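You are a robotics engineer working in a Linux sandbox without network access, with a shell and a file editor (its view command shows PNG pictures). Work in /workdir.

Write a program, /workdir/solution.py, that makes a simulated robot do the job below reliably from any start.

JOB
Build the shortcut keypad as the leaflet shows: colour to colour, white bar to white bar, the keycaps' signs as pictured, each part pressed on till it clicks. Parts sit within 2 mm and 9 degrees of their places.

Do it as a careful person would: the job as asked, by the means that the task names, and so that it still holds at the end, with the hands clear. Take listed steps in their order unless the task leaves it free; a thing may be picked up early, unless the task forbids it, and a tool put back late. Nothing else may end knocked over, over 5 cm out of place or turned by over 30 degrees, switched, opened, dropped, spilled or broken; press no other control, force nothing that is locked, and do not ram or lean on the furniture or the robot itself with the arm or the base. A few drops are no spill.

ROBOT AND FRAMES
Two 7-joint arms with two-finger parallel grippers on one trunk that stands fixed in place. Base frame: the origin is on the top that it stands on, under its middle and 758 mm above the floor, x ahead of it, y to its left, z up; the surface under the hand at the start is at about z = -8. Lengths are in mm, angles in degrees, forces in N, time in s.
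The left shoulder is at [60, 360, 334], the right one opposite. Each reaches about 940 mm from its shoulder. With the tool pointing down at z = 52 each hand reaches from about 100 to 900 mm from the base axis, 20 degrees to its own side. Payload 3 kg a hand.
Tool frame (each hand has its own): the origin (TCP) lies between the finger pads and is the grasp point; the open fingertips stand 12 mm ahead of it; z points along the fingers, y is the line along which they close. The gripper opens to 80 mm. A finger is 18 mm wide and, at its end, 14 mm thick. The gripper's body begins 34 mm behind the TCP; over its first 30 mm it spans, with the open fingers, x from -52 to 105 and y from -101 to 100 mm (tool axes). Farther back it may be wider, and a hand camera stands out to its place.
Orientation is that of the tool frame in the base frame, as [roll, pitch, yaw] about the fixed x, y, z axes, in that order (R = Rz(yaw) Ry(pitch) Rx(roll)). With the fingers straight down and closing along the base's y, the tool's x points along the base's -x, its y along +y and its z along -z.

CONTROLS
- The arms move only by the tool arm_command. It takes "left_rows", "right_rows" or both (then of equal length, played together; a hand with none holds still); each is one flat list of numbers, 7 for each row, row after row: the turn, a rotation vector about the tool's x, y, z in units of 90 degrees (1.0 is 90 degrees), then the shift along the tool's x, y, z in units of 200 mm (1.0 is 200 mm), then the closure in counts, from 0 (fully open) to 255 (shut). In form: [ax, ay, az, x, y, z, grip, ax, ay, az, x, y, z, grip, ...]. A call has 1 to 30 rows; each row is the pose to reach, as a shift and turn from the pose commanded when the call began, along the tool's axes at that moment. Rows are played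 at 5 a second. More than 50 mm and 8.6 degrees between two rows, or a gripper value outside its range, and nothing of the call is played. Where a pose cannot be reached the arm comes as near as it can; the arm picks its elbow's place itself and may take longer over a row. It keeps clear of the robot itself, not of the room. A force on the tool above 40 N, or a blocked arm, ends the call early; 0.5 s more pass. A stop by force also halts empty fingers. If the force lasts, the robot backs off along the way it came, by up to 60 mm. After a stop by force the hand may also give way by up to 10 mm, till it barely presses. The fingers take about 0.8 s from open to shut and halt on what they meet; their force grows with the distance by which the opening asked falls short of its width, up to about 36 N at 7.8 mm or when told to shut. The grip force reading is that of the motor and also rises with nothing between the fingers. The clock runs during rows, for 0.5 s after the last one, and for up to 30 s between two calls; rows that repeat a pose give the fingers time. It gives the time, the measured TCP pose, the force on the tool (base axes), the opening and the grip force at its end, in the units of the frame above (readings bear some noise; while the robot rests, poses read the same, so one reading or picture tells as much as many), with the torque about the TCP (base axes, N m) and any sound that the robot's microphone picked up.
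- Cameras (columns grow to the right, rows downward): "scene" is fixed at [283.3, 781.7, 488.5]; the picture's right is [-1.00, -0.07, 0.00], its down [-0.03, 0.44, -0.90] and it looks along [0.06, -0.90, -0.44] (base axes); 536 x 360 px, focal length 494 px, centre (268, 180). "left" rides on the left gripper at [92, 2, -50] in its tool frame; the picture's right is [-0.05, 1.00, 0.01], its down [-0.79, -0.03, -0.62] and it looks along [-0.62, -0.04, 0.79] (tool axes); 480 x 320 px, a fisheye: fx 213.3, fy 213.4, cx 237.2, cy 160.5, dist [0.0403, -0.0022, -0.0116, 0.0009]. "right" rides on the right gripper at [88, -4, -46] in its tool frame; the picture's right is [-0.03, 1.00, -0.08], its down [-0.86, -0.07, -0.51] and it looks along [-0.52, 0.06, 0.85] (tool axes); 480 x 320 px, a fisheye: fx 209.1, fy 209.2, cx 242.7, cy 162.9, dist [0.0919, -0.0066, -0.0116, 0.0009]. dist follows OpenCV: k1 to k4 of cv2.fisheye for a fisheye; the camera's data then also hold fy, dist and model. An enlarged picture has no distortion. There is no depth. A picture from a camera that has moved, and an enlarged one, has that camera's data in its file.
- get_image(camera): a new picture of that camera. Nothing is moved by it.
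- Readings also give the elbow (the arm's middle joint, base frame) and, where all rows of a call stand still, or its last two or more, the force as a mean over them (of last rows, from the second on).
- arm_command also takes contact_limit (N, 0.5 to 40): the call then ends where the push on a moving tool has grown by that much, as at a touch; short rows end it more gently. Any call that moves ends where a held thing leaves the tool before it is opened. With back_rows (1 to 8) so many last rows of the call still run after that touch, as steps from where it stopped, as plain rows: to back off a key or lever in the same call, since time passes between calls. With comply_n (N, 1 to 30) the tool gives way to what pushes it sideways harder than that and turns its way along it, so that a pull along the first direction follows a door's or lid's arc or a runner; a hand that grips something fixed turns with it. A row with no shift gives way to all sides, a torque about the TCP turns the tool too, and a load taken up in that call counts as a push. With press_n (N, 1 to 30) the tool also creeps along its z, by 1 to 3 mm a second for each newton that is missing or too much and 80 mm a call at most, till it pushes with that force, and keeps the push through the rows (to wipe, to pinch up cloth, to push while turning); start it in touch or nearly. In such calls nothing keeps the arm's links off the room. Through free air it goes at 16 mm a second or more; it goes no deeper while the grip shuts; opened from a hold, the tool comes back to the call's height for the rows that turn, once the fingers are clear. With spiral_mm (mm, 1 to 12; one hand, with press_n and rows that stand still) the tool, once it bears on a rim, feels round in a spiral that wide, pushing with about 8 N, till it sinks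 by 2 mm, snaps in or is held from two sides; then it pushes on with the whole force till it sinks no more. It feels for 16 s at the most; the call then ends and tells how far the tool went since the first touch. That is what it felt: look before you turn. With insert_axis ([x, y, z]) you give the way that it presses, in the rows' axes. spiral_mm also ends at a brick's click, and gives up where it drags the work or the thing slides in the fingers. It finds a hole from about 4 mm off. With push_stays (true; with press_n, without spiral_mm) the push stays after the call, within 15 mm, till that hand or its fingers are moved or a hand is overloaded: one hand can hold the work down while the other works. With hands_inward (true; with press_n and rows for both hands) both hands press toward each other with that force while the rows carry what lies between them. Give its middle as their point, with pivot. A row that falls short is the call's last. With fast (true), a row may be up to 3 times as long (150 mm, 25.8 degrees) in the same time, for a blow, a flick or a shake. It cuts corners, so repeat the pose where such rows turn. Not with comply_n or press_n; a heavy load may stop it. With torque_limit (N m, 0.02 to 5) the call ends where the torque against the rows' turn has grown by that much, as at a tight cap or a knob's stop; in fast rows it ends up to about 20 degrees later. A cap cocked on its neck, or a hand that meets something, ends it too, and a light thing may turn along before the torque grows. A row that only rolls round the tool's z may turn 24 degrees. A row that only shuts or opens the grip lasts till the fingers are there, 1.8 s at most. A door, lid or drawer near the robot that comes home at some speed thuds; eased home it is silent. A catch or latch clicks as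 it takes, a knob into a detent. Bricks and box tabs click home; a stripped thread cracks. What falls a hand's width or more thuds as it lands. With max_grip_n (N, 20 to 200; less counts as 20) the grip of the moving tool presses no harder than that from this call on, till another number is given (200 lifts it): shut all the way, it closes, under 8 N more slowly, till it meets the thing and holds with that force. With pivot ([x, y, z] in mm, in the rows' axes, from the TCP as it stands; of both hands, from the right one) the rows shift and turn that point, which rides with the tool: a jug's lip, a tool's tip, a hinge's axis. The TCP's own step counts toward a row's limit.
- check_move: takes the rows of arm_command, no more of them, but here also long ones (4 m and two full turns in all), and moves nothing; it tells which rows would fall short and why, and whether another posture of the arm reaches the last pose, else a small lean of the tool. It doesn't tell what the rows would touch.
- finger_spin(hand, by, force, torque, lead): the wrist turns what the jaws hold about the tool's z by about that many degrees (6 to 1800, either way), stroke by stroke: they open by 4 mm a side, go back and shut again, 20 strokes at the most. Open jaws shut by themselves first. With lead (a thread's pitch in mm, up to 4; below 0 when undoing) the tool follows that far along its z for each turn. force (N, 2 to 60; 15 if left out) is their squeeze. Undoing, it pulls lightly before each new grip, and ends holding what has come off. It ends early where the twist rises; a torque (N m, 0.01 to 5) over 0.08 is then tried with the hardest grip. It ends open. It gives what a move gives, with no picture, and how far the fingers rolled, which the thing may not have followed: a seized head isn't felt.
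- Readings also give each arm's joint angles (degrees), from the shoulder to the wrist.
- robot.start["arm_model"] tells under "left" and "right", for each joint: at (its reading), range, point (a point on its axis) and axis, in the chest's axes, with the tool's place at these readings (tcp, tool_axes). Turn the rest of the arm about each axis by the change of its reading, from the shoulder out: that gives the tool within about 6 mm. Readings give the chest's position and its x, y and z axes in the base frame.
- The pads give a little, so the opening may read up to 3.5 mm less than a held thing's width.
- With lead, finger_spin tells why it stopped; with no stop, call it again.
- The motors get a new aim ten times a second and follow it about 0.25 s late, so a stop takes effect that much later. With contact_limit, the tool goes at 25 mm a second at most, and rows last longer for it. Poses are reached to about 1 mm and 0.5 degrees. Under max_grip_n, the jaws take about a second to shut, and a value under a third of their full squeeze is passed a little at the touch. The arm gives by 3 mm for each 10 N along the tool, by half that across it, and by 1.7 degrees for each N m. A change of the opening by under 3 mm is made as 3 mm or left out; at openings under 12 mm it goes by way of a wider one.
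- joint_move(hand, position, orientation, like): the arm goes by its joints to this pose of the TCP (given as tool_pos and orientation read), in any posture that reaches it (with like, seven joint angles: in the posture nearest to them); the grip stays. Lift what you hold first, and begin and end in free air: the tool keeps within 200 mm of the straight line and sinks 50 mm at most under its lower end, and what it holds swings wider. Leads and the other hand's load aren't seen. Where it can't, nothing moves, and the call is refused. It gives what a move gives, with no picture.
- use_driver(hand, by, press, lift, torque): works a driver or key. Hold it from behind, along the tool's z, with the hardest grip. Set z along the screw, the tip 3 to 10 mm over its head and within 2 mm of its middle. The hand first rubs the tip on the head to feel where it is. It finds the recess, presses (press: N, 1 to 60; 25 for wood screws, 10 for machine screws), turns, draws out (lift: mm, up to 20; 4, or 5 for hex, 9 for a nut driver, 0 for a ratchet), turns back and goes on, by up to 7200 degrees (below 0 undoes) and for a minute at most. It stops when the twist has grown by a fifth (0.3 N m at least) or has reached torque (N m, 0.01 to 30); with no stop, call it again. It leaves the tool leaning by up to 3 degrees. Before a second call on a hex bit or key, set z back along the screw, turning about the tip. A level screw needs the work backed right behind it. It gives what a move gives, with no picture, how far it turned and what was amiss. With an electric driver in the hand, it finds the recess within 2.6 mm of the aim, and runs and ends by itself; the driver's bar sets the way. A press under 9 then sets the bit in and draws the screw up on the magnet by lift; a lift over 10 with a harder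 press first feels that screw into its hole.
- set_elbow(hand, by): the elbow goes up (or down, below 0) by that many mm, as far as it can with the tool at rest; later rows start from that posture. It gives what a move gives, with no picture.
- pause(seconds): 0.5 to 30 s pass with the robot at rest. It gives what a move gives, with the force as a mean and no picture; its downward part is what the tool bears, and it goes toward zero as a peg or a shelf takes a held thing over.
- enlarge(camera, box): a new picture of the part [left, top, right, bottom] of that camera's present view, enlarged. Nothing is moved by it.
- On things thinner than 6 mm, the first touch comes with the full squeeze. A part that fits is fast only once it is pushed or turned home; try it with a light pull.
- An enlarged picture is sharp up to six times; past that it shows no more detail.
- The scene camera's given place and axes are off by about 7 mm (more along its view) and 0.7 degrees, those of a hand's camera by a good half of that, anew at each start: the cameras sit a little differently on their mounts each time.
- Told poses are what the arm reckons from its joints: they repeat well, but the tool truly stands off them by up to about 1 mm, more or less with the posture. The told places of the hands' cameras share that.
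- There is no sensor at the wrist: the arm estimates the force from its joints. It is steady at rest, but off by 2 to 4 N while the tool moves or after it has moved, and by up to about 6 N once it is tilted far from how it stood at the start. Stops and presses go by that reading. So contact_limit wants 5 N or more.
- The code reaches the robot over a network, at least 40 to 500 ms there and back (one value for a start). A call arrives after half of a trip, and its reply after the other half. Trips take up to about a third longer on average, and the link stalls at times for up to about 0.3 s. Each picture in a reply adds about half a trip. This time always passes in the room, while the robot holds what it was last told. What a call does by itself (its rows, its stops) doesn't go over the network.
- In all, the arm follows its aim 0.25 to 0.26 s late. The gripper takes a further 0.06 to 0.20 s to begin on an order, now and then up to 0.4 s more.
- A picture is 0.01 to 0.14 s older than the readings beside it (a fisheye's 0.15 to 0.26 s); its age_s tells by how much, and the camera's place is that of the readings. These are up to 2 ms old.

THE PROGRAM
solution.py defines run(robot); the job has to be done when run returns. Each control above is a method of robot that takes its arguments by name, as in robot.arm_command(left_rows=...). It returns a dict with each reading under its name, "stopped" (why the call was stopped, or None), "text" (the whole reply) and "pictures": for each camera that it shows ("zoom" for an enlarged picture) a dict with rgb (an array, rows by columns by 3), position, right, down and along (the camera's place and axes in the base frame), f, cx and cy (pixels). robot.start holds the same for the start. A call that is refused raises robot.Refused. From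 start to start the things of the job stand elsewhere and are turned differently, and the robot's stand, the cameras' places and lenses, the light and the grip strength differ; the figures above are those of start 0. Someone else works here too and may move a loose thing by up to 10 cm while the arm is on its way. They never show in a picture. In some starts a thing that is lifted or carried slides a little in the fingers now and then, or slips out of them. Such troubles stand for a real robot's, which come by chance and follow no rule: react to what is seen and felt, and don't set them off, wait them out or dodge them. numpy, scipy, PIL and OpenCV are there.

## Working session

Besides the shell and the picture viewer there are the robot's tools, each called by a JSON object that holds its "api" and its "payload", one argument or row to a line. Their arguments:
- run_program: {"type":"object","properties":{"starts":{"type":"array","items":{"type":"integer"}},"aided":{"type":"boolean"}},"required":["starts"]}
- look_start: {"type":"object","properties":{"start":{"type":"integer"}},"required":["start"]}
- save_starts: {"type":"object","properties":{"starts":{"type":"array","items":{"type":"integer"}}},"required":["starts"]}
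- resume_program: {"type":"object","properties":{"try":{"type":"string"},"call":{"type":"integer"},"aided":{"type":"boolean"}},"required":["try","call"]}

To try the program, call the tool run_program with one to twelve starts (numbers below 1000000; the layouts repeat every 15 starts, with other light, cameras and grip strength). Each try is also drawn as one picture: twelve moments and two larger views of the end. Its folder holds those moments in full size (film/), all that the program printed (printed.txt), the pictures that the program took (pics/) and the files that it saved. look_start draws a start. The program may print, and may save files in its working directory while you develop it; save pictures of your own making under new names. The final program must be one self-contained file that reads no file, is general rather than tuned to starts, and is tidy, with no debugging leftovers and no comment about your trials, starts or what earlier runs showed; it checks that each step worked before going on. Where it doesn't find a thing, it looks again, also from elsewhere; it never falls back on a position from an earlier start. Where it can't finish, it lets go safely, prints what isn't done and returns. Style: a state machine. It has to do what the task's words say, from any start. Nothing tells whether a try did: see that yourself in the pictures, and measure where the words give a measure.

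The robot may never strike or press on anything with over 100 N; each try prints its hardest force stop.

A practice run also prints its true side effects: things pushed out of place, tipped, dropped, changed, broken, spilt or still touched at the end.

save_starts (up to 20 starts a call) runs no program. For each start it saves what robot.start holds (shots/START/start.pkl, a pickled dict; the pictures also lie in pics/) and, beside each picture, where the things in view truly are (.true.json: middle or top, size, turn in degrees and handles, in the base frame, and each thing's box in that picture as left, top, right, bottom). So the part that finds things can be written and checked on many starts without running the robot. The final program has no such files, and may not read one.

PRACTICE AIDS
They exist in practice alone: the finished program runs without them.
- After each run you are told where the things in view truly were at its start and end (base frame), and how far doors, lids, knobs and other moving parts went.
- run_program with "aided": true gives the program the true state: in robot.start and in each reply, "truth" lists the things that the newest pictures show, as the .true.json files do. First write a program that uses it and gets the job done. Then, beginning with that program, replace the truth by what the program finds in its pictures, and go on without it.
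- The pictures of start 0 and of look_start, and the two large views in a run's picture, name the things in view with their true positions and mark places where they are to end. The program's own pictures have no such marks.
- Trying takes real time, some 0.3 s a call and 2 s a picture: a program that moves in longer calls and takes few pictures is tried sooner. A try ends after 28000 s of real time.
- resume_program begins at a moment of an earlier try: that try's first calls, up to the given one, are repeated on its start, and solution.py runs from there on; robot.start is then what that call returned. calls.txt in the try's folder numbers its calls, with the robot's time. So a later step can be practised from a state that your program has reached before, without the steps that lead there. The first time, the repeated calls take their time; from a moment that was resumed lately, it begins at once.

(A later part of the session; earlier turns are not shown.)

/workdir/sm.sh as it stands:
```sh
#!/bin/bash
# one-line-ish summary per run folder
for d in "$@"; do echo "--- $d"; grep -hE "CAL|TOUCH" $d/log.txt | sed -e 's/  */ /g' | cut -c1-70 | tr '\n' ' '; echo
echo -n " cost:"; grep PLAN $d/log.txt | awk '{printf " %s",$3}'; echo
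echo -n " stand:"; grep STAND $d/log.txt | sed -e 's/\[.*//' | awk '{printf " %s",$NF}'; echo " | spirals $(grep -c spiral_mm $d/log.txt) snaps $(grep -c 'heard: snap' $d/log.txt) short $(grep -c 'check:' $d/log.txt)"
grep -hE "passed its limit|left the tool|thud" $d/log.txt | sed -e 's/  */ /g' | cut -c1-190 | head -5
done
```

{"api": "run_program", "payload": {
  "starts": [184,185,186,187,188,189,190,191,192,193,196,198]
}}

```text
start 184: the program ran to its end; ended at 952 s after 660 calls; force stops 0; side effects: none; picture: runs/065_start184/film.png
truly, at the start (base frame, mm): keypad case middle [246.0, 77.0, 16.0], turned -30.0 degrees; red key switch middle [337.0, -120.0, 30.0], turned 122.0 degrees; red keycap middle [229.0, -126.0, 28.0], turned -67.0 degrees; green key switch middle [242.0, -164.0, 30.0], turned -176.0 degrees; green keycap middle [241.0, -203.0, 28.0], turned -124.0 degrees; yellow key switch middle [279.0, -119.0, 30.0], turned -158.0 degrees; yellow keycap middle [322.0, -154.0, 28.0], turned 65.0 degrees; blue key switch middle [322.0, -210.0, 30.0], turned -85.0 degrees; blue keycap middle [269.0, -72.0, 28.0], turned 61.0 degrees; orange key switch middle [336.0, -86.0, 30.0], turned 22.0 degrees; orange keycap middle [273.0, -157.0, 28.0], turned -115.0 degrees; purple key switch middle [274.0, -213.0, 30.0], turned 179.0 degrees; purple keycap middle [226.0, -74.0, 28.0], turned -91.0 degrees; volume knob middle [218.0, -259.0, 31.0], turned 32.0 degrees; volume knob middle [301.0, -244.0, 31.0], turned 48.0 degrees; display middle [346.0, -249.0, 30.0], turned 92.0 degrees
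truly, at the end (base frame, mm): keypad case middle [245.0, 81.0, 16.0], turned -30.0 degrees; red key switch middle [202.0, 110.0, 22.0], turned -30.0 degrees; yellow keycap middle [256.0, 79.0, 31.0], turned -30.0 degrees; blue key switch middle [182.0, 75.0, 22.0], turned -30.0 degrees; orange key switch middle [209.0, 59.0, 22.0], turned -30.0 degrees; volume knob middle [276.0, 32.0, 30.0], turned 61.0 degrees; volume knob middle [304.0, 80.0, 30.0], turned 81.0 degrees; display middle [249.0, 129.0, 21.0], turned -31.0 degrees; keypad leaflet middle [524.0, -68.0, 135.0], turned -96.0 degrees; keypad parts board middle [286.0, -165.0, 14.0], turned -95.0 degrees; laptop lid middle [358.0, 369.0, 15.0], turned to -0.0 degrees (shut 0.0, open 110.0); laptop middle [358.0, 369.0, 6.0], turned -93.0 degrees
truly, parts that move: laptop lid turns from 0 (shut) to 110 (open) degrees: -0 at the start, -0 to -0 on the way, -0 at the end
[660] The keypad is built.
['calibrate', 'survey', 'push:display', 'push:yellow switch', 'push:green switch', 'push:red switch', 'push:purple switch', 'push:orange switch', 'push:blue switch', 'push:orange keycap', 'push:knob'] pics 163 real 1172

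start 185: the program ran to its end; ended at 868 s after 687 calls; force stops 0; side effects: none; picture: runs/065_start185/film.png
truly, at the start (base frame, mm): keypad case middle [258.0, 177.0, 14.0], turned -107.0 degrees; red key switch middle [238.0, -47.0, 29.0], turned 45.0 degrees; red keycap middle [341.0, -19.0, 27.0], turned 15.0 degrees; green key switch middle [244.0, -79.0, 29.0], turned 34.0 degrees; green keycap middle [310.0, -42.0, 27.0], turned -118.0 degrees; yellow key switch middle [311.0, 5.0, 29.0], turned 115.0 degrees; yellow keycap middle [350.0, -102.0, 27.0], turned -172.0 degrees; blue key switch middle [271.0, 63.0, 29.0], turned 57.0 degrees; blue keycap middle [297.0, -94.0, 27.0], turned -96.0 degrees; orange key switch middle [321.0, 42.0, 29.0], turned -139.0 degrees; orange keycap middle [347.0, -69.0, 27.0], turned 94.0 degrees; purple key switch middle [247.0, 0.0, 29.0], turned 152.0 degrees; purple keycap middle [370.0, 26.0, 27.0], turned 126.0 degrees; volume knob middle [227.0, -144.0, 29.0], turned 171.0 degrees; volume knob middle [286.0, -136.0, 29.0], turned -16.0 degrees; display middle [318.0, -156.0, 29.0], turned 76.0 degrees
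truly, at the end (base frame, mm): keypad case middle [258.0, 176.0, 14.0], turned -107.0 degrees; red keycap middle [277.0, 226.0, 30.0], turned 73.0 degrees; green keycap middle [268.0, 195.0, 30.0], turned -107.0 degrees; yellow keycap middle [259.0, 165.0, 30.0], turned -107.0 degrees; blue keycap middle [238.0, 237.0, 30.0], turned -106.0 degrees; orange keycap middle [229.0, 207.0, 30.0], turned 73.0 degrees; purple keycap middle [220.0, 177.0, 30.0], turned -107.0 degrees; volume knob middle [217.0, 134.0, 28.0], turned -118.0 degrees; volume knob middle [272.0, 117.0, 28.0], turned 90.0 degrees; display middle [307.0, 184.0, 19.0], turned -107.0 degrees; keypad leaflet middle [558.0, 64.0, 121.0], turned -86.0 degrees; keypad parts board middle [295.0, -51.0, 12.0], turned -101.0 degrees; laptop lid middle [348.0, 485.0, 13.0], turned to -0.0 degrees (shut 0.0, open 110.0); laptop middle [348.0, 485.0, 4.0], turned -91.0 degrees
truly, parts that move: laptop lid turns from 0 (shut) to 110 (open) degrees: -0 at the start, -0 to -0 on the way, -0 at the end
[687] The keypad is built.
['calibrate', 'survey', 'push:display', 'push:yellow switch', 'push:green switch', 'push:red switch', 'push:purple switch', 'push:orange switch', 'push:blue switch', 'push:knob'] pics 158 real 1123

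start 186: the program ran to its end; ended at 935 s after 667 calls; force stops 0; side effects: none; picture: runs/065_start186/film.png
truly, at the start (base frame, mm): keypad case middle [278.0, 112.0, 10.0], turned -169.0 degrees; red key switch middle [207.0, -164.0, 24.0], turned 147.0 degrees; red keycap middle [289.0, -127.0, 22.0], turned 156.0 degrees; green key switch middle [238.0, -135.0, 24.0], turned -64.0 degrees; green keycap middle [264.0, -181.0, 22.0], turned 44.0 degrees; yellow keycap middle [312.0, -205.0, 22.0], turned 29.0 degrees; blue key switch middle [258.0, -93.0, 24.0], turned 157.0 degrees; blue keycap middle [306.0, -171.0, 22.0], turned -61.0 degrees; orange key switch middle [207.0, -223.0, 24.0], turned 145.0 degrees; orange keycap middle [263.0, -227.0, 22.0], turned 95.0 degrees; purple keycap middle [288.0, -73.0, 22.0], turned 102.0 degrees; volume knob middle [201.0, -257.0, 24.0], turned -30.0 degrees; volume knob middle [269.0, -259.0, 24.0], turned -159.0 degrees; display middle [319.0, -252.0, 24.0], turned 104.0 degrees; pencil middle [548.0, -357.0, 68.0], turned -131.0 degrees; pencil middle [564.0, -328.0, 68.0], turned 49.0 degrees
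truly, at the end (base frame, mm): keypad case middle [291.0, 47.0, 10.0], turned -170.0 degrees; red keycap middle [341.0, 52.0, 25.0], turned -80.0 degrees; yellow keycap middle [283.0, 42.0, 25.0], turned 10.0 degrees; blue keycap middle [334.0, 91.0, 25.0], turned 10.0 degrees; purple keycap middle [276.0, 80.0, 25.0], turned 100.0 degrees; volume knob middle [238.0, 64.0, 23.0], turned 11.0 degrees; volume knob middle [247.0, 11.0, 23.0], turned -149.0 degrees; display middle [319.0, 9.0, 15.0], turned -170.0 degrees; keypad leaflet middle [520.0, -28.0, 125.0], turned -91.0 degrees; keypad parts board middle [254.0, -174.0, 8.0], turned -91.0 degrees
truly, parts that move: laptop lid turns from 0 (shut) to 110 (open) degrees: -0 at the start, -0 to -0 on the way, -0 at the end; notebook cover turns from 0 (shut) to 170 (open) degrees: -0 at the start, -0 to -0 on the way, -0 at the end; wide desk drawer slides from 0 (shut) to 340 (open) mm: 0 at the start, 0 to 0 on the way, 0 at the end
[56] Setback in calibrate: the case was seen from too few sides
[667] The keypad is built.
['calibrate', 'find_case', 'calibrate', 'survey', 'push:display', 'push:yellow switch', 'push:green switch', 'push:red switch', 'push:purple switch', 'set_down:orange switch', 'push:orange switch', 'push:blue switch'] pics 171 real 1158

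start 187: the program ran to its end; ended at 722 s after 624 calls; force stops 0; side effects: none; picture: runs/065_start187/film.png
truly, at the start (base frame, mm): keypad case middle [237.0, 97.0, 14.0], turned -164.0 degrees; red key switch middle [325.0, -141.0, 29.0], turned 19.0 degrees; red keycap middle [306.0, -51.0, 27.0], turned -160.0 degrees; green key switch middle [187.0, -86.0, 29.0], turned 179.0 degrees; green keycap middle [267.0, -27.0, 27.0], turned 56.0 degrees; yellow key switch middle [271.0, -149.0, 29.0], turned 28.0 degrees; yellow keycap middle [238.0, -58.0, 27.0], turned 161.0 degrees; blue key switch middle [219.0, -169.0, 29.0], turned 103.0 degrees; blue keycap middle [198.0, -127.0, 27.0], turned 10.0 degrees; orange key switch middle [295.0, -106.0, 29.0], turned 35.0 degrees; orange keycap middle [175.0, -25.0, 27.0], turned 11.0 degrees; purple key switch middle [230.0, -23.0, 29.0], turned 45.0 degrees; purple keycap middle [255.0, -118.0, 27.0], turned -92.0 degrees; volume knob middle [215.0, -208.0, 29.0], turned -33.0 degrees; volume knob middle [262.0, -191.0, 29.0], turned -165.0 degrees; display middle [307.0, -188.0, 28.0], turned 104.0 degrees
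truly, at the end (base frame, mm): keypad case middle [236.0, 98.0, 14.0], turned -164.0 degrees; red key switch middle [286.0, 109.0, 20.0], turned -164.0 degrees; red keycap middle [286.0, 109.0, 30.0], turned -74.0 degrees; green keycap middle [257.0, 100.0, 30.0], turned -164.0 degrees; yellow key switch middle [228.0, 92.0, 20.0], turned -164.0 degrees; yellow keycap middle [228.0, 92.0, 30.0], turned -164.0 degrees; blue keycap middle [275.0, 148.0, 30.0], turned -163.0 degrees; orange key switch middle [246.0, 139.0, 20.0], turned -164.0 degrees; orange keycap middle [246.0, 139.0, 30.0], turned -74.0 degrees; purple keycap middle [216.0, 130.0, 30.0], turned -73.0 degrees; volume knob middle [180.0, 110.0, 28.0], turned -17.0 degrees; volume knob middle [195.0, 56.0, 28.0], turned -149.0 degrees; display middle [268.0, 63.0, 19.0], turned -163.0 degrees; keypad leaflet middle [515.0, 50.0, 137.0], turned -83.0 degrees; keypad parts board middle [249.0, -113.0, 13.0], turned -78.0 degrees
[624] The keypad is built.
['calibrate', 'survey', 'push:display', 'push:yellow switch', 'push:green switch', 'push:red switch', 'push:purple switch', 'push:orange switch', 'push:blue switch'] pics 157 real 964

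start 188: the program ran to its end; ended at 878 s after 635 calls; force stops 0; side effects: none; picture: runs/065_start188/film.png
truly, at the start (base frame, mm): keypad case middle [333.0, 96.0, 8.0], turned 19.0 degrees; red key switch middle [216.0, -218.0, 23.0], turned -14.0 degrees; red keycap middle [315.0, -116.0, 21.0], turned -61.0 degrees; green key switch middle [247.0, -200.0, 23.0], turned 131.0 degrees; green keycap middle [220.0, -168.0, 21.0], turned 148.0 degrees; yellow key switch middle [278.0, -130.0, 23.0], turned -50.0 degrees; yellow keycap middle [255.0, -245.0, 21.0], turned 22.0 degrees; blue key switch middle [245.0, -49.0, 23.0], turned 166.0 degrees; blue keycap middle [318.0, -155.0, 21.0], turned -47.0 degrees; orange key switch middle [265.0, -97.0, 23.0], turned -34.0 degrees; orange keycap middle [237.0, -80.0, 21.0], turned 86.0 degrees; purple key switch middle [311.0, -76.0, 23.0], turned 21.0 degrees; purple keycap middle [224.0, -133.0, 21.0], turned -41.0 degrees; volume knob middle [356.0, -82.0, 23.0], turned -59.0 degrees; volume knob middle [329.0, -196.0, 23.0], turned -121.0 degrees; display middle [305.0, -244.0, 23.0], turned 76.0 degrees
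truly, at the end (base frame, mm): keypad case middle [333.0, 96.0, 8.0], turned 19.0 degrees; red keycap middle [284.0, 83.0, 24.0], turned -161.0 degrees; green keycap middle [312.0, 93.0, 24.0], turned 19.0 degrees; yellow keycap middle [340.0, 103.0, 24.0], turned 20.0 degrees; blue keycap middle [297.0, 46.0, 24.0], turned -161.0 degrees; orange keycap middle [325.0, 56.0, 24.0], turned 109.0 degrees; purple keycap middle [354.0, 66.0, 24.0], turned 19.0 degrees; volume knob middle [371.0, 140.0, 22.0], turned -70.0 degrees; volume knob middle [389.0, 88.0, 22.0], turned -132.0 degrees; display middle [299.0, 130.0, 13.0], turned 19.0 degrees; keypad leaflet middle [524.0, -60.0, 133.0], turned -102.0 degrees; keypad parts board middle [274.0, -149.0, 7.0], turned -104.0 degrees; laptop lid middle [403.0, 392.0, 8.0], turned to -0.0 degrees (shut 0.0, open 110.0); laptop middle [403.0, 392.0, -1.0], turned -99.0 degrees
truly, parts that move: laptop lid turns from 0 (shut) to 110 (open) degrees: -0 at the start, -0 to -0 on the way, -0 at the end
[635] The keypad is built.
['calibrate', 'survey', 'push:display', 'push:yellow switch', 'push:green switch', 'push:red switch', 'push:purple switch', 'push:orange switch', 'push:blue switch'] pics 160 real 1106

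start 189: the program ran to its end; ended at 894 s after 725 calls; force stops 1, the hardest at 40 N; side effects: none; picture: runs/065_start189/film.png
truly, at the start (base frame, mm): keypad case middle [212.0, 258.0, 7.0], turned -162.0 degrees; red key switch middle [296.0, 113.0, 22.0], turned -158.0 degrees; red keycap middle [292.0, -15.0, 20.0], turned 76.0 degrees; green key switch middle [247.0, 81.0, 22.0], turned -86.0 degrees; green keycap middle [238.0, 111.0, 20.0], turned -167.0 degrees; yellow key switch middle [235.0, -31.0, 22.0], turned -134.0 degrees; yellow keycap middle [304.0, 27.0, 20.0], turned 106.0 degrees; blue key switch middle [174.0, 13.0, 22.0], turned -176.0 degrees; blue keycap middle [249.0, -72.0, 20.0], turned 11.0 degrees; orange key switch middle [247.0, 30.0, 22.0], turned 43.0 degrees; orange keycap middle [196.0, 115.0, 20.0], turned 155.0 degrees; purple key switch middle [301.0, 63.0, 22.0], turned 82.0 degrees; purple keycap middle [181.0, -19.0, 20.0], turned 23.0 degrees; volume knob middle [190.0, -49.0, 22.0], turned -128.0 degrees; volume knob middle [186.0, 79.0, 22.0], turned -169.0 degrees; display middle [293.0, -63.0, 22.0], turned 92.0 degrees
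truly, at the end (base frame, mm): keypad case middle [231.0, 237.0, 7.0], turned -146.0 degrees; red key switch middle [278.0, 263.0, 13.0], turned -146.0 degrees; red keycap middle [278.0, 263.0, 23.0], turned 123.0 degrees; green keycap middle [251.0, 246.0, 23.0], turned -146.0 degrees; yellow keycap middle [225.0, 228.0, 23.0], turned -147.0 degrees; blue keycap middle [255.0, 298.0, 23.0], turned 34.0 degrees; orange keycap middle [228.0, 280.0, 23.0], turned -146.0 degrees; purple keycap middle [202.0, 263.0, 23.0], turned 34.0 degrees; volume knob middle [204.0, 183.0, 21.0], turned -65.0 degrees; volume knob middle [172.0, 231.0, 21.0], turned -165.0 degrees; display middle [274.0, 212.0, 12.0], turned -146.0 degrees; keypad parts board middle [235.0, 25.0, 5.0], turned -88.0 degrees; keypad leaflet middle [584.0, 118.0, 131.0], turned -85.0 degrees; laptop lid middle [293.0, 534.0, 6.0], turned to -0.0 degrees (shut 0.0, open 110.0)
truly, parts that move: laptop lid turns from 0 (shut) to 110 (open) degrees: -0 at the start, -0 to -0 on the way, -0 at the end
[725] The keypad is built.
['calibrate', 'find_case', 'survey', 'push:display', 'push:yellow switch', 'push:green switch', 'push:red switch', 'push:purple switch', 'push:orange switch', 'push:blue switch', 'push:yellow keycap', 'push:knob'] pics 171 real 1174

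start 190: the program ran to its end; ended at 882 s after 738 calls; force stops 0; side effects: none; picture: runs/065_start190/film.png
truly, at the start (base frame, mm): keypad case middle [248.0, 107.0, 10.0], turned -1.0 degrees; red key switch middle [340.0, -54.0, 24.0], turned 53.0 degrees; red keycap middle [206.0, -82.0, 23.0], turned -54.0 degrees; green key switch middle [271.0, -91.0, 24.0], turned 126.0 degrees; green keycap middle [234.0, 5.0, 23.0], turned -122.0 degrees; yellow key switch middle [326.0, -148.0, 24.0], turned -100.0 degrees; yellow keycap middle [283.0, -57.0, 23.0], turned 98.0 degrees; blue key switch middle [203.0, -120.0, 24.0], turned -163.0 degrees; blue keycap middle [241.0, -149.0, 23.0], turned -41.0 degrees; orange key switch middle [347.0, -23.0, 24.0], turned -109.0 degrees; orange keycap middle [230.0, -51.0, 23.0], turned 88.0 degrees; purple key switch middle [296.0, 5.0, 24.0], turned -132.0 degrees; purple keycap middle [324.0, -90.0, 23.0], turned 172.0 degrees; volume knob middle [181.0, -172.0, 25.0], turned -25.0 degrees; volume knob middle [236.0, -184.0, 25.0], turned -33.0 degrees; display middle [307.0, -189.0, 24.0], turned 79.0 degrees
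truly, at the end (base frame, mm): keypad case middle [246.0, 108.0, 10.0], turned -1.0 degrees; red key switch middle [194.0, 113.0, 16.0], turned -1.0 degrees; red keycap middle [194.0, 113.0, 26.0], turned -92.0 degrees; green keycap middle [225.0, 113.0, 26.0], turned -1.0 degrees; yellow key switch middle [256.0, 112.0, 16.0], turned -1.0 degrees; yellow keycap middle [256.0, 112.0, 26.0], turned 179.0 degrees; blue keycap middle [194.0, 73.0, 26.0], turned -1.0 degrees; orange key switch middle [224.0, 73.0, 16.0], turned -1.0 degrees; orange keycap middle [224.0, 73.0, 26.0], turned 89.0 degrees; purple keycap middle [255.0, 72.0, 26.0], turned 178.0 degrees; volume knob middle [296.0, 81.0, 24.0], turned 6.0 degrees; volume knob middle [297.0, 136.0, 24.0], turned 55.0 degrees; display middle [226.0, 152.0, 15.0], turned -1.0 degrees; keypad leaflet middle [541.0, 24.0, 117.0], turned -87.0 degrees; keypad parts board middle [270.0, -95.0, 8.0], turned -100.0 degrees; laptop lid middle [290.0, 419.0, 10.0], turned to -0.0 degrees (shut 0.0, open 110.0)
truly, parts that move: laptop lid turns from 0 (shut) to 110 (open) degrees: -0 at the start, -0 to -0 on the way, -0 at the end
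[487] Setback in insert: the red keycap does not go in
[738] The keypad is built.
['calibrate', 'survey', 'push:display', 'push:yellow switch', 'push:red switch', 'push:purple switch', 'push:orange switch', 'push:blue switch', 'survey', 'survey'] pics 184 real 1158

start 191: the program ran to its end; ended at 766 s after 699 calls; force stops 0; side effects: none; picture: runs/065_start191/film.png
truly, at the start (base frame, mm): keypad case middle [277.0, 193.0, 7.0], turned 136.0 degrees; red key switch middle [240.0, 36.0, 21.0], turned 97.0 degrees; red keycap middle [303.0, -62.0, 19.0], turned 130.0 degrees; green key switch middle [285.0, 6.0, 21.0], turned 76.0 degrees; green keycap middle [320.0, 21.0, 19.0], turned 177.0 degrees; yellow key switch middle [271.0, -73.0, 21.0], turned 164.0 degrees; yellow keycap middle [339.0, 58.0, 19.0], turned -133.0 degrees; blue key switch middle [367.0, -7.0, 21.0], turned -113.0 degrees; blue keycap middle [249.0, -12.0, 19.0], turned 107.0 degrees; orange key switch middle [269.0, -38.0, 21.0], turned -171.0 degrees; orange keycap middle [311.0, -23.0, 19.0], turned -81.0 degrees; purple key switch middle [269.0, 50.0, 21.0], turned -107.0 degrees; purple keycap middle [354.0, -52.0, 19.0], turned 173.0 degrees; volume knob middle [286.0, -119.0, 21.0], turned 135.0 degrees; volume knob middle [323.0, -98.0, 21.0], turned -4.0 degrees; display middle [363.0, -101.0, 21.0], turned 109.0 degrees
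truly, at the end (base frame, mm): keypad case middle [277.0, 193.0, 7.0], turned 136.0 degrees; red keycap middle [310.0, 155.0, 22.0], turned 46.0 degrees; green key switch middle [289.0, 176.0, 13.0], turned 136.0 degrees; green keycap middle [289.0, 176.0, 22.0], turned 136.0 degrees; yellow keycap middle [267.0, 196.0, 22.0], turned -44.0 degrees; blue key switch middle [337.0, 183.0, 13.0], turned 136.0 degrees; blue keycap middle [337.0, 183.0, 22.0], turned -44.0 degrees; orange keycap middle [316.0, 204.0, 22.0], turned 136.0 degrees; purple key switch middle [294.0, 224.0, 13.0], turned 136.0 degrees; purple keycap middle [294.0, 224.0, 22.0], turned 136.0 degrees; volume knob middle [259.0, 245.0, 20.0], turned 151.0 degrees; volume knob middle [222.0, 207.0, 20.0], turned 12.0 degrees; display middle [262.0, 149.0, 12.0], turned 136.0 degrees; keypad leaflet middle [518.0, 143.0, 131.0], turned -80.0 degrees; keypad parts board middle [308.0, -30.0, 6.0], turned -74.0 degrees
[456] Setback in approach: the green keycap is not where it was
[699] The keypad is built.
['calibrate', 'survey', 'push:display', 'push:yellow switch', 'push:green switch', 'set_down:red switch', 'push:red switch', 'push:purple switch', 'push:orange switch', 'set_down:blue switch', 'push:blue switch', 'survey'] pics 164 real 1044

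start 192: the program ran to its end; ended at 917 s after 759 calls; force stops 0; side effects: none; picture: runs/065_start192/film.png
truly, at the start (base frame, mm): keypad case middle [259.0, 300.0, 15.0], turned 136.0 degrees; red key switch middle [187.0, 59.0, 29.0], turned 83.0 degrees; red keycap middle [197.0, -61.0, 27.0], turned -114.0 degrees; green key switch middle [290.0, 138.0, 29.0], turned -69.0 degrees; green keycap middle [267.0, 15.0, 27.0], turned 8.0 degrees; yellow key switch middle [194.0, 122.0, 29.0], turned -11.0 degrees; yellow keycap middle [309.0, 33.0, 27.0], turned 46.0 degrees; blue key switch middle [294.0, 100.0, 29.0], turned 0.0 degrees; blue keycap middle [302.0, 69.0, 27.0], turned 99.0 degrees; orange key switch middle [245.0, 101.0, 29.0], turned 115.0 degrees; orange keycap middle [248.0, 60.0, 27.0], turned 162.0 degrees; purple key switch middle [204.0, -2.0, 29.0], turned -126.0 degrees; purple keycap middle [238.0, 134.0, 27.0], turned 139.0 degrees; volume knob middle [186.0, 92.0, 30.0], turned -166.0 degrees; volume knob middle [267.0, -42.0, 30.0], turned 1.0 degrees; display middle [321.0, -32.0, 29.0], turned 78.0 degrees
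truly, at the end (base frame, mm): keypad case middle [283.0, 289.0, 15.0], turned 127.0 degrees; red key switch middle [311.0, 245.0, 21.0], turned 127.0 degrees; red keycap middle [311.0, 245.0, 30.0], turned -53.0 degrees; green key switch middle [293.0, 269.0, 21.0], turned 127.0 degrees; green keycap middle [293.0, 269.0, 30.0], turned 127.0 degrees; yellow key switch middle [274.0, 294.0, 21.0], turned 127.0 degrees; yellow keycap middle [274.0, 294.0, 30.0], turned 127.0 degrees; blue key switch middle [344.0, 269.0, 21.0], turned 127.0 degrees; blue keycap middle [344.0, 269.0, 30.0], turned -53.0 degrees; orange key switch middle [325.0, 294.0, 21.0], turned 127.0 degrees; orange keycap middle [325.0, 294.0, 30.0], turned 37.0 degrees; purple key switch middle [306.0, 319.0, 21.0], turned 127.0 degrees; purple keycap middle [306.0, 319.0, 30.0], turned 127.0 degrees; volume knob middle [229.0, 312.0, 29.0], turned -128.0 degrees; volume knob middle [274.0, 346.0, 29.0], turned 110.0 degrees; display middle [261.0, 245.0, 20.0], turned 127.0 degrees
[759] The keypad is built.
['calibrate', 'find_case', 'survey', 'push:display', 'push:yellow switch', 'set_down:green switch', 'push:green switch', 'push:red switch', 'push:purple switch', 'push:orange switch', 'push:blue switch', 'find_case', 'push:purple keycap'] pics 182 real 1240

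start 193: the program ran to its end; ended at 731 s after 614 calls; force stops 0; side effects: none; picture: runs/065_start193/film.png
truly, at the start (base frame, mm): keypad case middle [325.0, 126.0, 10.0], turned 5.0 degrees; red key switch middle [324.0, -64.0, 25.0], turned 121.0 degrees; red keycap middle [263.0, -1.0, 23.0], turned 163.0 degrees; green key switch middle [211.0, -117.0, 25.0], turned -33.0 degrees; green keycap middle [274.0, -81.0, 23.0], turned 42.0 degrees; yellow key switch middle [334.0, -14.0, 25.0], turned 24.0 degrees; yellow keycap middle [261.0, -42.0, 23.0], turned 167.0 degrees; blue key switch middle [216.0, -63.0, 25.0], turned -107.0 degrees; blue keycap middle [223.0, -20.0, 23.0], turned -133.0 degrees; orange key switch middle [313.0, -105.0, 25.0], turned 43.0 degrees; orange keycap middle [266.0, -116.0, 23.0], turned 68.0 degrees; purple key switch middle [209.0, 18.0, 25.0], turned 178.0 degrees; purple keycap middle [331.0, 21.0, 23.0], turned 21.0 degrees; volume knob middle [210.0, -153.0, 25.0], turned -170.0 degrees; volume knob middle [279.0, -160.0, 25.0], turned -137.0 degrees; display middle [340.0, -146.0, 25.0], turned 92.0 degrees
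truly, at the end (base frame, mm): keypad case middle [325.0, 127.0, 10.0], turned 5.0 degrees; red key switch middle [271.0, 126.0, 16.0], turned 5.0 degrees; red keycap middle [271.0, 126.0, 26.0], turned 95.0 degrees; green keycap middle [303.0, 129.0, 26.0], turned 5.0 degrees; yellow key switch middle [334.0, 132.0, 16.0], turned 4.0 degrees; yellow keycap middle [334.0, 132.0, 26.0], turned -175.0 degrees; blue keycap middle [275.0, 85.0, 26.0], turned -175.0 degrees; orange key switch middle [306.0, 88.0, 16.0], turned 5.0 degrees; orange keycap middle [306.0, 88.0, 26.0], turned 5.0 degrees; purple keycap middle [337.0, 91.0, 26.0], turned 5.0 degrees; volume knob middle [379.0, 104.0, 24.0], turned -75.0 degrees; volume knob middle [374.0, 160.0, 24.0], turned -41.0 degrees; display middle [299.0, 169.0, 15.0], turned 5.0 degrees; keypad leaflet middle [515.0, -45.0, 131.0], turned -102.0 degrees; keypad parts board middle [265.0, -74.0, 9.0], turned -89.0 degrees; laptop lid middle [393.0, 406.0, 9.0], turned to -0.0 degrees (shut 0.0, open 110.0)
truly, parts that move: laptop lid turns from 0 (shut) to 110 (open) degrees: -0 at the start, -0 to -0 on the way, -0 at the end
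[614] The keypad is built.
['calibrate', 'survey', 'push:display', 'push:yellow switch', 'push:green switch', 'push:red switch', 'push:purple switch', 'push:orange switch', 'push:blue switch'] pics 159 real 980

start 196: the program ran to its end; ended at 774 s after 417 calls; force stops 0; side effects: none; picture: runs/065_start196/film.png
truly, at the start (base frame, mm): keypad case middle [321.0, -156.0, 6.0], turned 20.0 degrees; red key switch middle [341.0, -360.0, 21.0], turned 16.0 degrees; red keycap middle [396.0, -362.0, 19.0], turned -97.0 degrees; green key switch middle [354.0, -411.0, 21.0], turned -8.0 degrees; green keycap middle [343.0, -321.0, 19.0], turned 154.0 degrees; yellow key switch middle [385.0, -315.0, 21.0], turned 143.0 degrees; yellow keycap middle [332.0, -452.0, 19.0], turned 9.0 degrees; blue key switch middle [415.0, -388.0, 21.0], turned 40.0 degrees; blue keycap middle [432.0, -417.0, 19.0], turned 1.0 degrees; orange key switch middle [382.0, -431.0, 21.0], turned 39.0 degrees; orange keycap middle [289.0, -376.0, 19.0], turned -13.0 degrees; purple key switch middle [285.0, -345.0, 21.0], turned 8.0 degrees; purple keycap middle [319.0, -399.0, 19.0], turned -16.0 degrees; volume knob middle [316.0, -510.0, 21.0], turned 77.0 degrees; volume knob middle [394.0, -488.0, 21.0], turned 37.0 degrees; display middle [432.0, -472.0, 21.0], turned 107.0 degrees
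truly, at the end (base frame, mm): keypad case middle [321.0, -156.0, 6.0], turned 20.0 degrees; red key switch middle [341.0, -360.0, 21.0], turned 16.0 degrees; red keycap middle [396.0, -362.0, 19.0], turned -97.0 degrees; green key switch middle [354.0, -411.0, 21.0], turned -8.0 degrees; green keycap middle [343.0, -321.0, 19.0], turned 155.0 degrees; yellow key switch middle [300.0, -159.0, 14.0], turned -142.0 degrees; yellow keycap middle [333.0, -452.0, 19.0], turned 9.0 degrees; blue key switch middle [415.0, -387.0, 21.0], turned 40.0 degrees; blue keycap middle [433.0, -416.0, 19.0], turned 1.0 degrees; orange key switch middle [383.0, -431.0, 21.0], turned 39.0 degrees; orange keycap middle [289.0, -376.0, 19.0], turned -13.0 degrees; purple key switch middle [285.0, -345.0, 21.0], turned 9.0 degrees; purple keycap middle [320.0, -399.0, 19.0], turned -16.0 degrees; volume knob middle [317.0, -510.0, 21.0], turned 77.0 degrees; volume knob middle [394.0, -488.0, 21.0], turned 37.0 degrees; display middle [286.0, -123.0, 11.0], turned 20.0 degrees
[134] Setback in carry: the yellow switch has left the fingers
[146] Setback in approach: the yellow switch is not where it was
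[164] Setback in approach: the yellow switch is not where it was
[417] Not fitted: yellow switch, green switch, red switch, purple switch, orange switch, blue switch, yellow keycap, green keycap, red keycap, purple keycap, orange keycap, blue keycap, knob, knob
['calibrate', 'survey', 'push:display', 'survey', 'survey', 'survey', 'survey', 'survey', 'survey', 'survey', 'survey', 'survey', 'survey'] pics 219 real 1161

start 198: the program ran to its end; ended at 1376 s after 915 calls; force stops 2, the hardest at 55 N; side effects: none; picture: runs/065_start198/film.png
truly, at the start (base frame, mm): keypad case middle [260.0, -185.0, 9.0], turned 100.0 degrees; red key switch middle [308.0, -315.0, 24.0], turned 5.0 degrees; red keycap middle [418.0, -397.0, 22.0], turned -143.0 degrees; green key switch middle [371.0, -310.0, 24.0], turned 130.0 degrees; green keycap middle [451.0, -413.0, 22.0], turned -77.0 degrees; yellow key switch middle [335.0, -412.0, 24.0], turned -157.0 degrees; yellow keycap middle [430.0, -291.0, 22.0], turned 135.0 degrees; blue key switch middle [325.0, -372.0, 24.0], turned -46.0 degrees; blue keycap middle [385.0, -433.0, 22.0], turned 132.0 degrees; orange key switch middle [332.0, -442.0, 24.0], turned 86.0 degrees; orange keycap middle [370.0, -344.0, 22.0], turned 88.0 degrees; purple key switch middle [434.0, -343.0, 24.0], turned -159.0 degrees; purple keycap middle [379.0, -376.0, 22.0], turned 100.0 degrees; volume knob middle [339.0, -476.0, 24.0], turned -39.0 degrees; volume knob middle [405.0, -480.0, 24.0], turned -166.0 degrees; display middle [447.0, -469.0, 23.0], turned 100.0 degrees
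truly, at the end (base frame, mm): keypad case middle [260.0, -186.0, 9.0], turned 100.0 degrees; red key switch middle [266.0, -239.0, 15.0], turned 100.0 degrees; red keycap middle [266.0, -239.0, 25.0], turned 10.0 degrees; green key switch middle [260.0, -208.0, 15.0], turned 100.0 degrees; green keycap middle [260.0, -208.0, 25.0], turned 100.0 degrees; yellow keycap middle [255.0, -178.0, 25.0], turned -80.0 degrees; blue key switch middle [306.0, -232.0, 15.0], turned 100.0 degrees; blue keycap middle [306.0, -232.0, 25.0], turned 100.0 degrees; orange keycap middle [301.0, -201.0, 25.0], turned 100.0 degrees; purple key switch middle [295.0, -170.0, 15.0], turned 100.0 degrees; purple keycap middle [295.0, -170.0, 25.0], turned 100.0 degrees; volume knob middle [223.0, -141.0, 23.0], turned 30.0 degrees; volume knob middle [278.0, -131.0, 23.0], turned -95.0 degrees; display middle [221.0, -215.0, 14.0], turned 101.0 degrees; keypad leaflet middle [581.0, -218.0, 133.0], turned -78.0 degrees; keypad parts board middle [379.0, -392.0, 7.0], turned -80.0 degrees
[454] Setback in approach: the knob is not where it was
[915] The keypad is built.
['calibrate', 'survey', 'set_down:display', 'calibrate', 'push:display', 'push:yellow switch', 'push:green switch', 'push:red switch', 'set_down:purple switch', 'push:purple switch', 'push:orange switch', 'push:blue switch', 'set_down:green keycap', 'push:knob', 'survey', 'push:knob'] pics 179 real 1488
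```

```bash
cd /workdir && ./sm.sh runs/065* ; grep -l "leant on" runs/065*/log.txt; cat runs/065_start196/printed.txt | head -20; ls runs/065_start196 | head -30
```

```text
--- runs/065_start184
 CAL 6 [-3.29 -0.76 3.91][ 0.4 -0. 0. ] 0.9933753984382635 19.95746304  TOUCH -0.26 19.7 
 cost: 1.0 0.0 0.0 1.5 0.0 0.1 2.1 0.1 0.0 0.0 0.0 0.0 0.0 0.0 0.0
 stand: 1.08 -0.17 1.08 -0.05 1.16 -0.12 1.37 -0.02 1.35 -0.03 1.21 0.01 1.49 -0.11 0.2 0.16 0.55 0.23 1.37 0.19 0.1 1.22 0.11 0.26 | spirals 0 snaps 15 short 1
--- runs/065_start185
 CAL 6 [-3.78 2.65 2.64][-0.1 -0.2 0.2] 1.017776471578361 19.248873965  TOUCH -1.04 18.21 
 cost: 0.2 0.1 2.7 0.1 0.0 0.0 0.5 0.0 0.0 0.0 0.0 0.0 0.0 0.0 0.0
 stand: 1.37 0.38 1.14 0.04 1.02 -0.04 1.33 -0.03 0.88 0.09 1.17 -0.06 0.89 -0.11 0.17 0.17 0.23 0.17 0.2 0.06 1.42 0.26 0.26 | spirals 0 snaps 15 short 0
--- runs/065_start186
 CAL 6 [-1.02 3.82 4.59][ 0.4 -0. 0.3] 0.968991792756634 13.3836987854  TOUCH 0.11 13.49 
 cost: 0.1 0.3 0.2 0.0 0.2 3.0 0.1 0.0 0.0 0.0 0.3 0.0 0.0 0.0 0.0 0.3
 stand: 1.38 -0.11 1.21 0.05 1.23 -0.01 1.23 -0.17 1.16 -0.09 1.19 0.09 1.19 -0.03 0.08 0.14 0.11 0.28 0.25 0.15 0.02 0.17 | spirals 0 snaps 15 short 0
--- runs/065_start187
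 CAL 6 [-0.67 3.06 -2.22][0.2 0.1 0.1] 0.9878343920092112 18.126032240  TOUCH -0.13 18.0 
 cost: 0.0 0.2 0.0 0.5 0.2 0.1 0.0 0.0 0.0 0.0 0.0 0.0 0.0 0.0 0.0
 stand: 1.22 0.01 1.03 -0.05 1.07 -0.04 1.37 -0.02 1.04 -0.02 1.28 -0.06 1.3 -0.06 0.03 0.06 0.04 0.2 0.13 0.21 0.06 0.19 | spirals 0 snaps 15 short 5
--- runs/065_start188
 CAL 6 [-3.52 0.66 4.19][-0.2 0.3 -0.2] 0.970219096682789 11.830940059  TOUCH -0.04 11.79 
 cost: 1.0 0.0 1.3 0.0 0.2 0.1 0.7 0.0 0.0 0.0 0.0 0.0 0.0 1.0 0.2
 stand: 1.28 -0.08 1.18 -0.05 1.25 -0.06 1.32 -0.01 1.36 -0.1 1.3 -0.03 1.1 -0.02 0.31 0.23 0.28 0.12 0.22 0.04 0.11 0.06 | spirals 0 snaps 15 short 1
--- runs/065_start189
 CAL 6 [-0.91 -0.68 -0.69][ 0. -0.1 -0.2] 1.024378661798578 11.9078197  TOUCH -0.8 11.11 
 cost: 1.2 0.1 0.0 0.0 0.8 3.2 2.5 0.5 0.0 1.1 0.6 0.0 0.0 0.0 0.7
 stand: 1.27 -0.1 1.34 0.02 1.26 -0.01 1.27 -0.22 1.33 -0.07 1.53 -0.02 1.52 -0.21 1.39 0.25 0.26 -0.05 0.09 0.08 0.29 0.21 1.55 0.23 | spirals 0 snaps 15 short 4
 #454 3r [224.7, 229.2, 29.5] F [2.6, -1.0, 2.1] gap 23.5 ['stopped in row 3 (right hand): the force on the tool passed its limit at 40 N (the readings are from after the'] 
--- runs/065_start190
 CAL 6 [-0.87 1.25 4.86][ 0.1 0.1 -0.3] 0.9881267422526208 14.50883515  TOUCH -0.61 13.9 
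 cost: 0.0 0.0 0.0 0.0 0.0 0.0 0.0 0.0 0.0 0.0 0.0 0.0 0.3 0.0 0.0 0.0 7.2 0.1 0.0 0.0 0.0 0.0 0.0
 stand: 1.49 0.26 1.22 -0.04 0.42 1.02 0.04 1.32 0.16 1.32 0.15 0.98 -0.18 0.06 0.05 0.06 0.15 0.08 0.29 -0.38 -0.44 | spirals 0 snaps 15 short 19
 #487 4r [194.8, 113.3, 39.3] F [-1.1, 1.4, -1.5] gap 18.7 ['stopped in row 4 (left hand): the held thing left the tool; the commanded pose is now the measured one'] 
--- runs/065_start191
 CAL 6 [-2.22 1.22 2.07][-0.2 0.4 0.3] 0.9501438618581406 9.9997135223  TOUCH 0.79 10.79 
 cost: 0.7 0.0 0.0 3.2 0.3 0.0 1.9 9.9 5.7 6.0 5.7 0.0 0.2 0.2 0.1 0.1 0.1 0.3 0.0 0.0
 stand: 1.29 0.16 1.22 0.08 1.24 -0.04 1.16 -0.0 1.29 0.0 1.29 -0.07 1.12 0.0 -0.01 0.14 0.04 0.09 -0.01 0.15 0.05 0.06 | spirals 0 snaps 15 short 0
--- runs/065_start192
 CAL 6 [ 1.78 -3.26 -2.65][-0.3 -0.1 0.1] 1.0038859641910798 18.197587  TOUCH 0.1 18.3 
 cost: 0.0 0.0 3.0 0.0 0.3 0.0 0.1 2.1 0.0 0.0 0.1 0.0 0.2 0.2 0.2 0.7
 stand: 1.26 -0.06 0.98 -0.18 0.91 -0.01 1.35 0.06 1.05 0.06 0.95 0.01 1.2 0.0 0.07 0.23 0.18 1.17 0.18 0.1 -0.05 -0.18 0.3 | spirals 0 snaps 15 short 0
--- runs/065_start193
 CAL 6 [-1.02 -2.07 1.92][ 0.7 0.2 -0.6] 1.0124697642497114 13.5091383  TOUCH 0.59 14.1 
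 cost: 2.5 1.0 0.7 1.3 0.0 1.3 0.3 0.0 0.0 0.0 0.0 0.0 0.0 0.0 0.0
 stand: 1.07 -0.21 1.32 -0.04 1.04 -0.13 1.22 -0.02 1.3 0.07 1.25 0.11 1.54 -0.02 0.07 0.09 -0.06 0.22 0.08 0.25 0.18 0.11 | spirals 0 snaps 15 short 0
--- runs/065_start196
 CAL 6 [ 2.46 -1.99 -11.13][-0. 0. -0.4] 0.992993745966015 9.246210166  TOUCH 1.25 10.5 
 cost: 0.0 0.0 15.4 12.0
 stand: 1.22 -0.11 | spirals 0 snaps 1 short 0
 #134 joint_move [ 77 12 -29 162 37 10 -9] [130.1, -239.0, 629.1] stopped (right hand): the held thing left the tool; the commanded pose is now the measured one
--- runs/065_start198
 CAL 4 [-0.01 2.08 3.63][ 0.2 -0. 0.3] 1.0072280947184833 12.843163191  TOUCH 0.06 12.9  TOUCH 0.45 12.9  CAL 6 [-0.35 -3.31 8.32][-0.2 0.1 -0.2] 1.006115237157147 12.90216842 
 cost: 13.3 3.0 0.1 0.5 3.0 3.0 0.0 0.0 9.2 0.3 0.0 4.2 0.5 2.3 0.0 0.0 0.0 0.0 0.0
 stand: 1.01 -0.18 1.26 -0.13 1.08 0.03 1.2 0.14 1.17 -0.01 1.16 -0.09 1.2 0.03 -0.11 0.11 0.26 0.03 -0.23 0.14 1.25 0.07 0.99 0.09 | spirals 0 snaps 15 short 97
 #848 4r [218.6, -141.9, 43.0] F [-0.4, 0.9, 1.0] gap 0.0 ['heard: snap', 'stopped in row 4 (right hand): the force on the tool passed its limit at 55 N (the readings are from after the'] 
 #904 4r [273.9, -131.7, 42.9] F [-0.9, 0.3, 1.9] gap 0.0 ['heard: snap', 'stopped in row 3 (right hand): the force on the tool passed its limit at 47 N (the readings are from after the'] 
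[134] Setback in carry: the yellow switch has left the fingers
[146] Setback in approach: the yellow switch is not where it was
[164] Setback in approach: the yellow switch is not where it was
[417] Not fitted: yellow switch, green switch, red switch, purple switch, orange switch, blue switch, yellow keycap, green keycap, red keycap, purple keycap, orange keycap, blue keycap, knob, knob
['calibrate', 'survey', 'push:display', 'survey', 'survey', 'survey', 'survey', 'survey', 'survey', 'survey', 'survey', 'survey', 'survey'] pics 219 real 1161
calls.txt
film
film.png
fits.pkl
log.txt
o004_scout_case.jpg
o009_calibrate_case.jpg
o010_calibrate_case.jpg
o011_calibrate_case.jpg
o012_calibrate_case.jpg
o013_calibrate_case.jpg
o014_calibrate_case.jpg
o023_approach_display.jpg
o024_approach_display.jpg
o025_carry_case.jpg
o026_carry_display.jpg
o027_align_case.jpg
o028_align_display.jpg
o029_check_case.jpg
o030_check_display.jpg
o031_check_case.jpg
o032_check_display.jpg
o033_approach_yellow_switch.jpg
o034_approach_yellow_switch.jpg
o038_approach_yellow_switch.jpg
o045_approach_yellow_switch.jpg
pics
printed.txt
room.npy
solution.py
```

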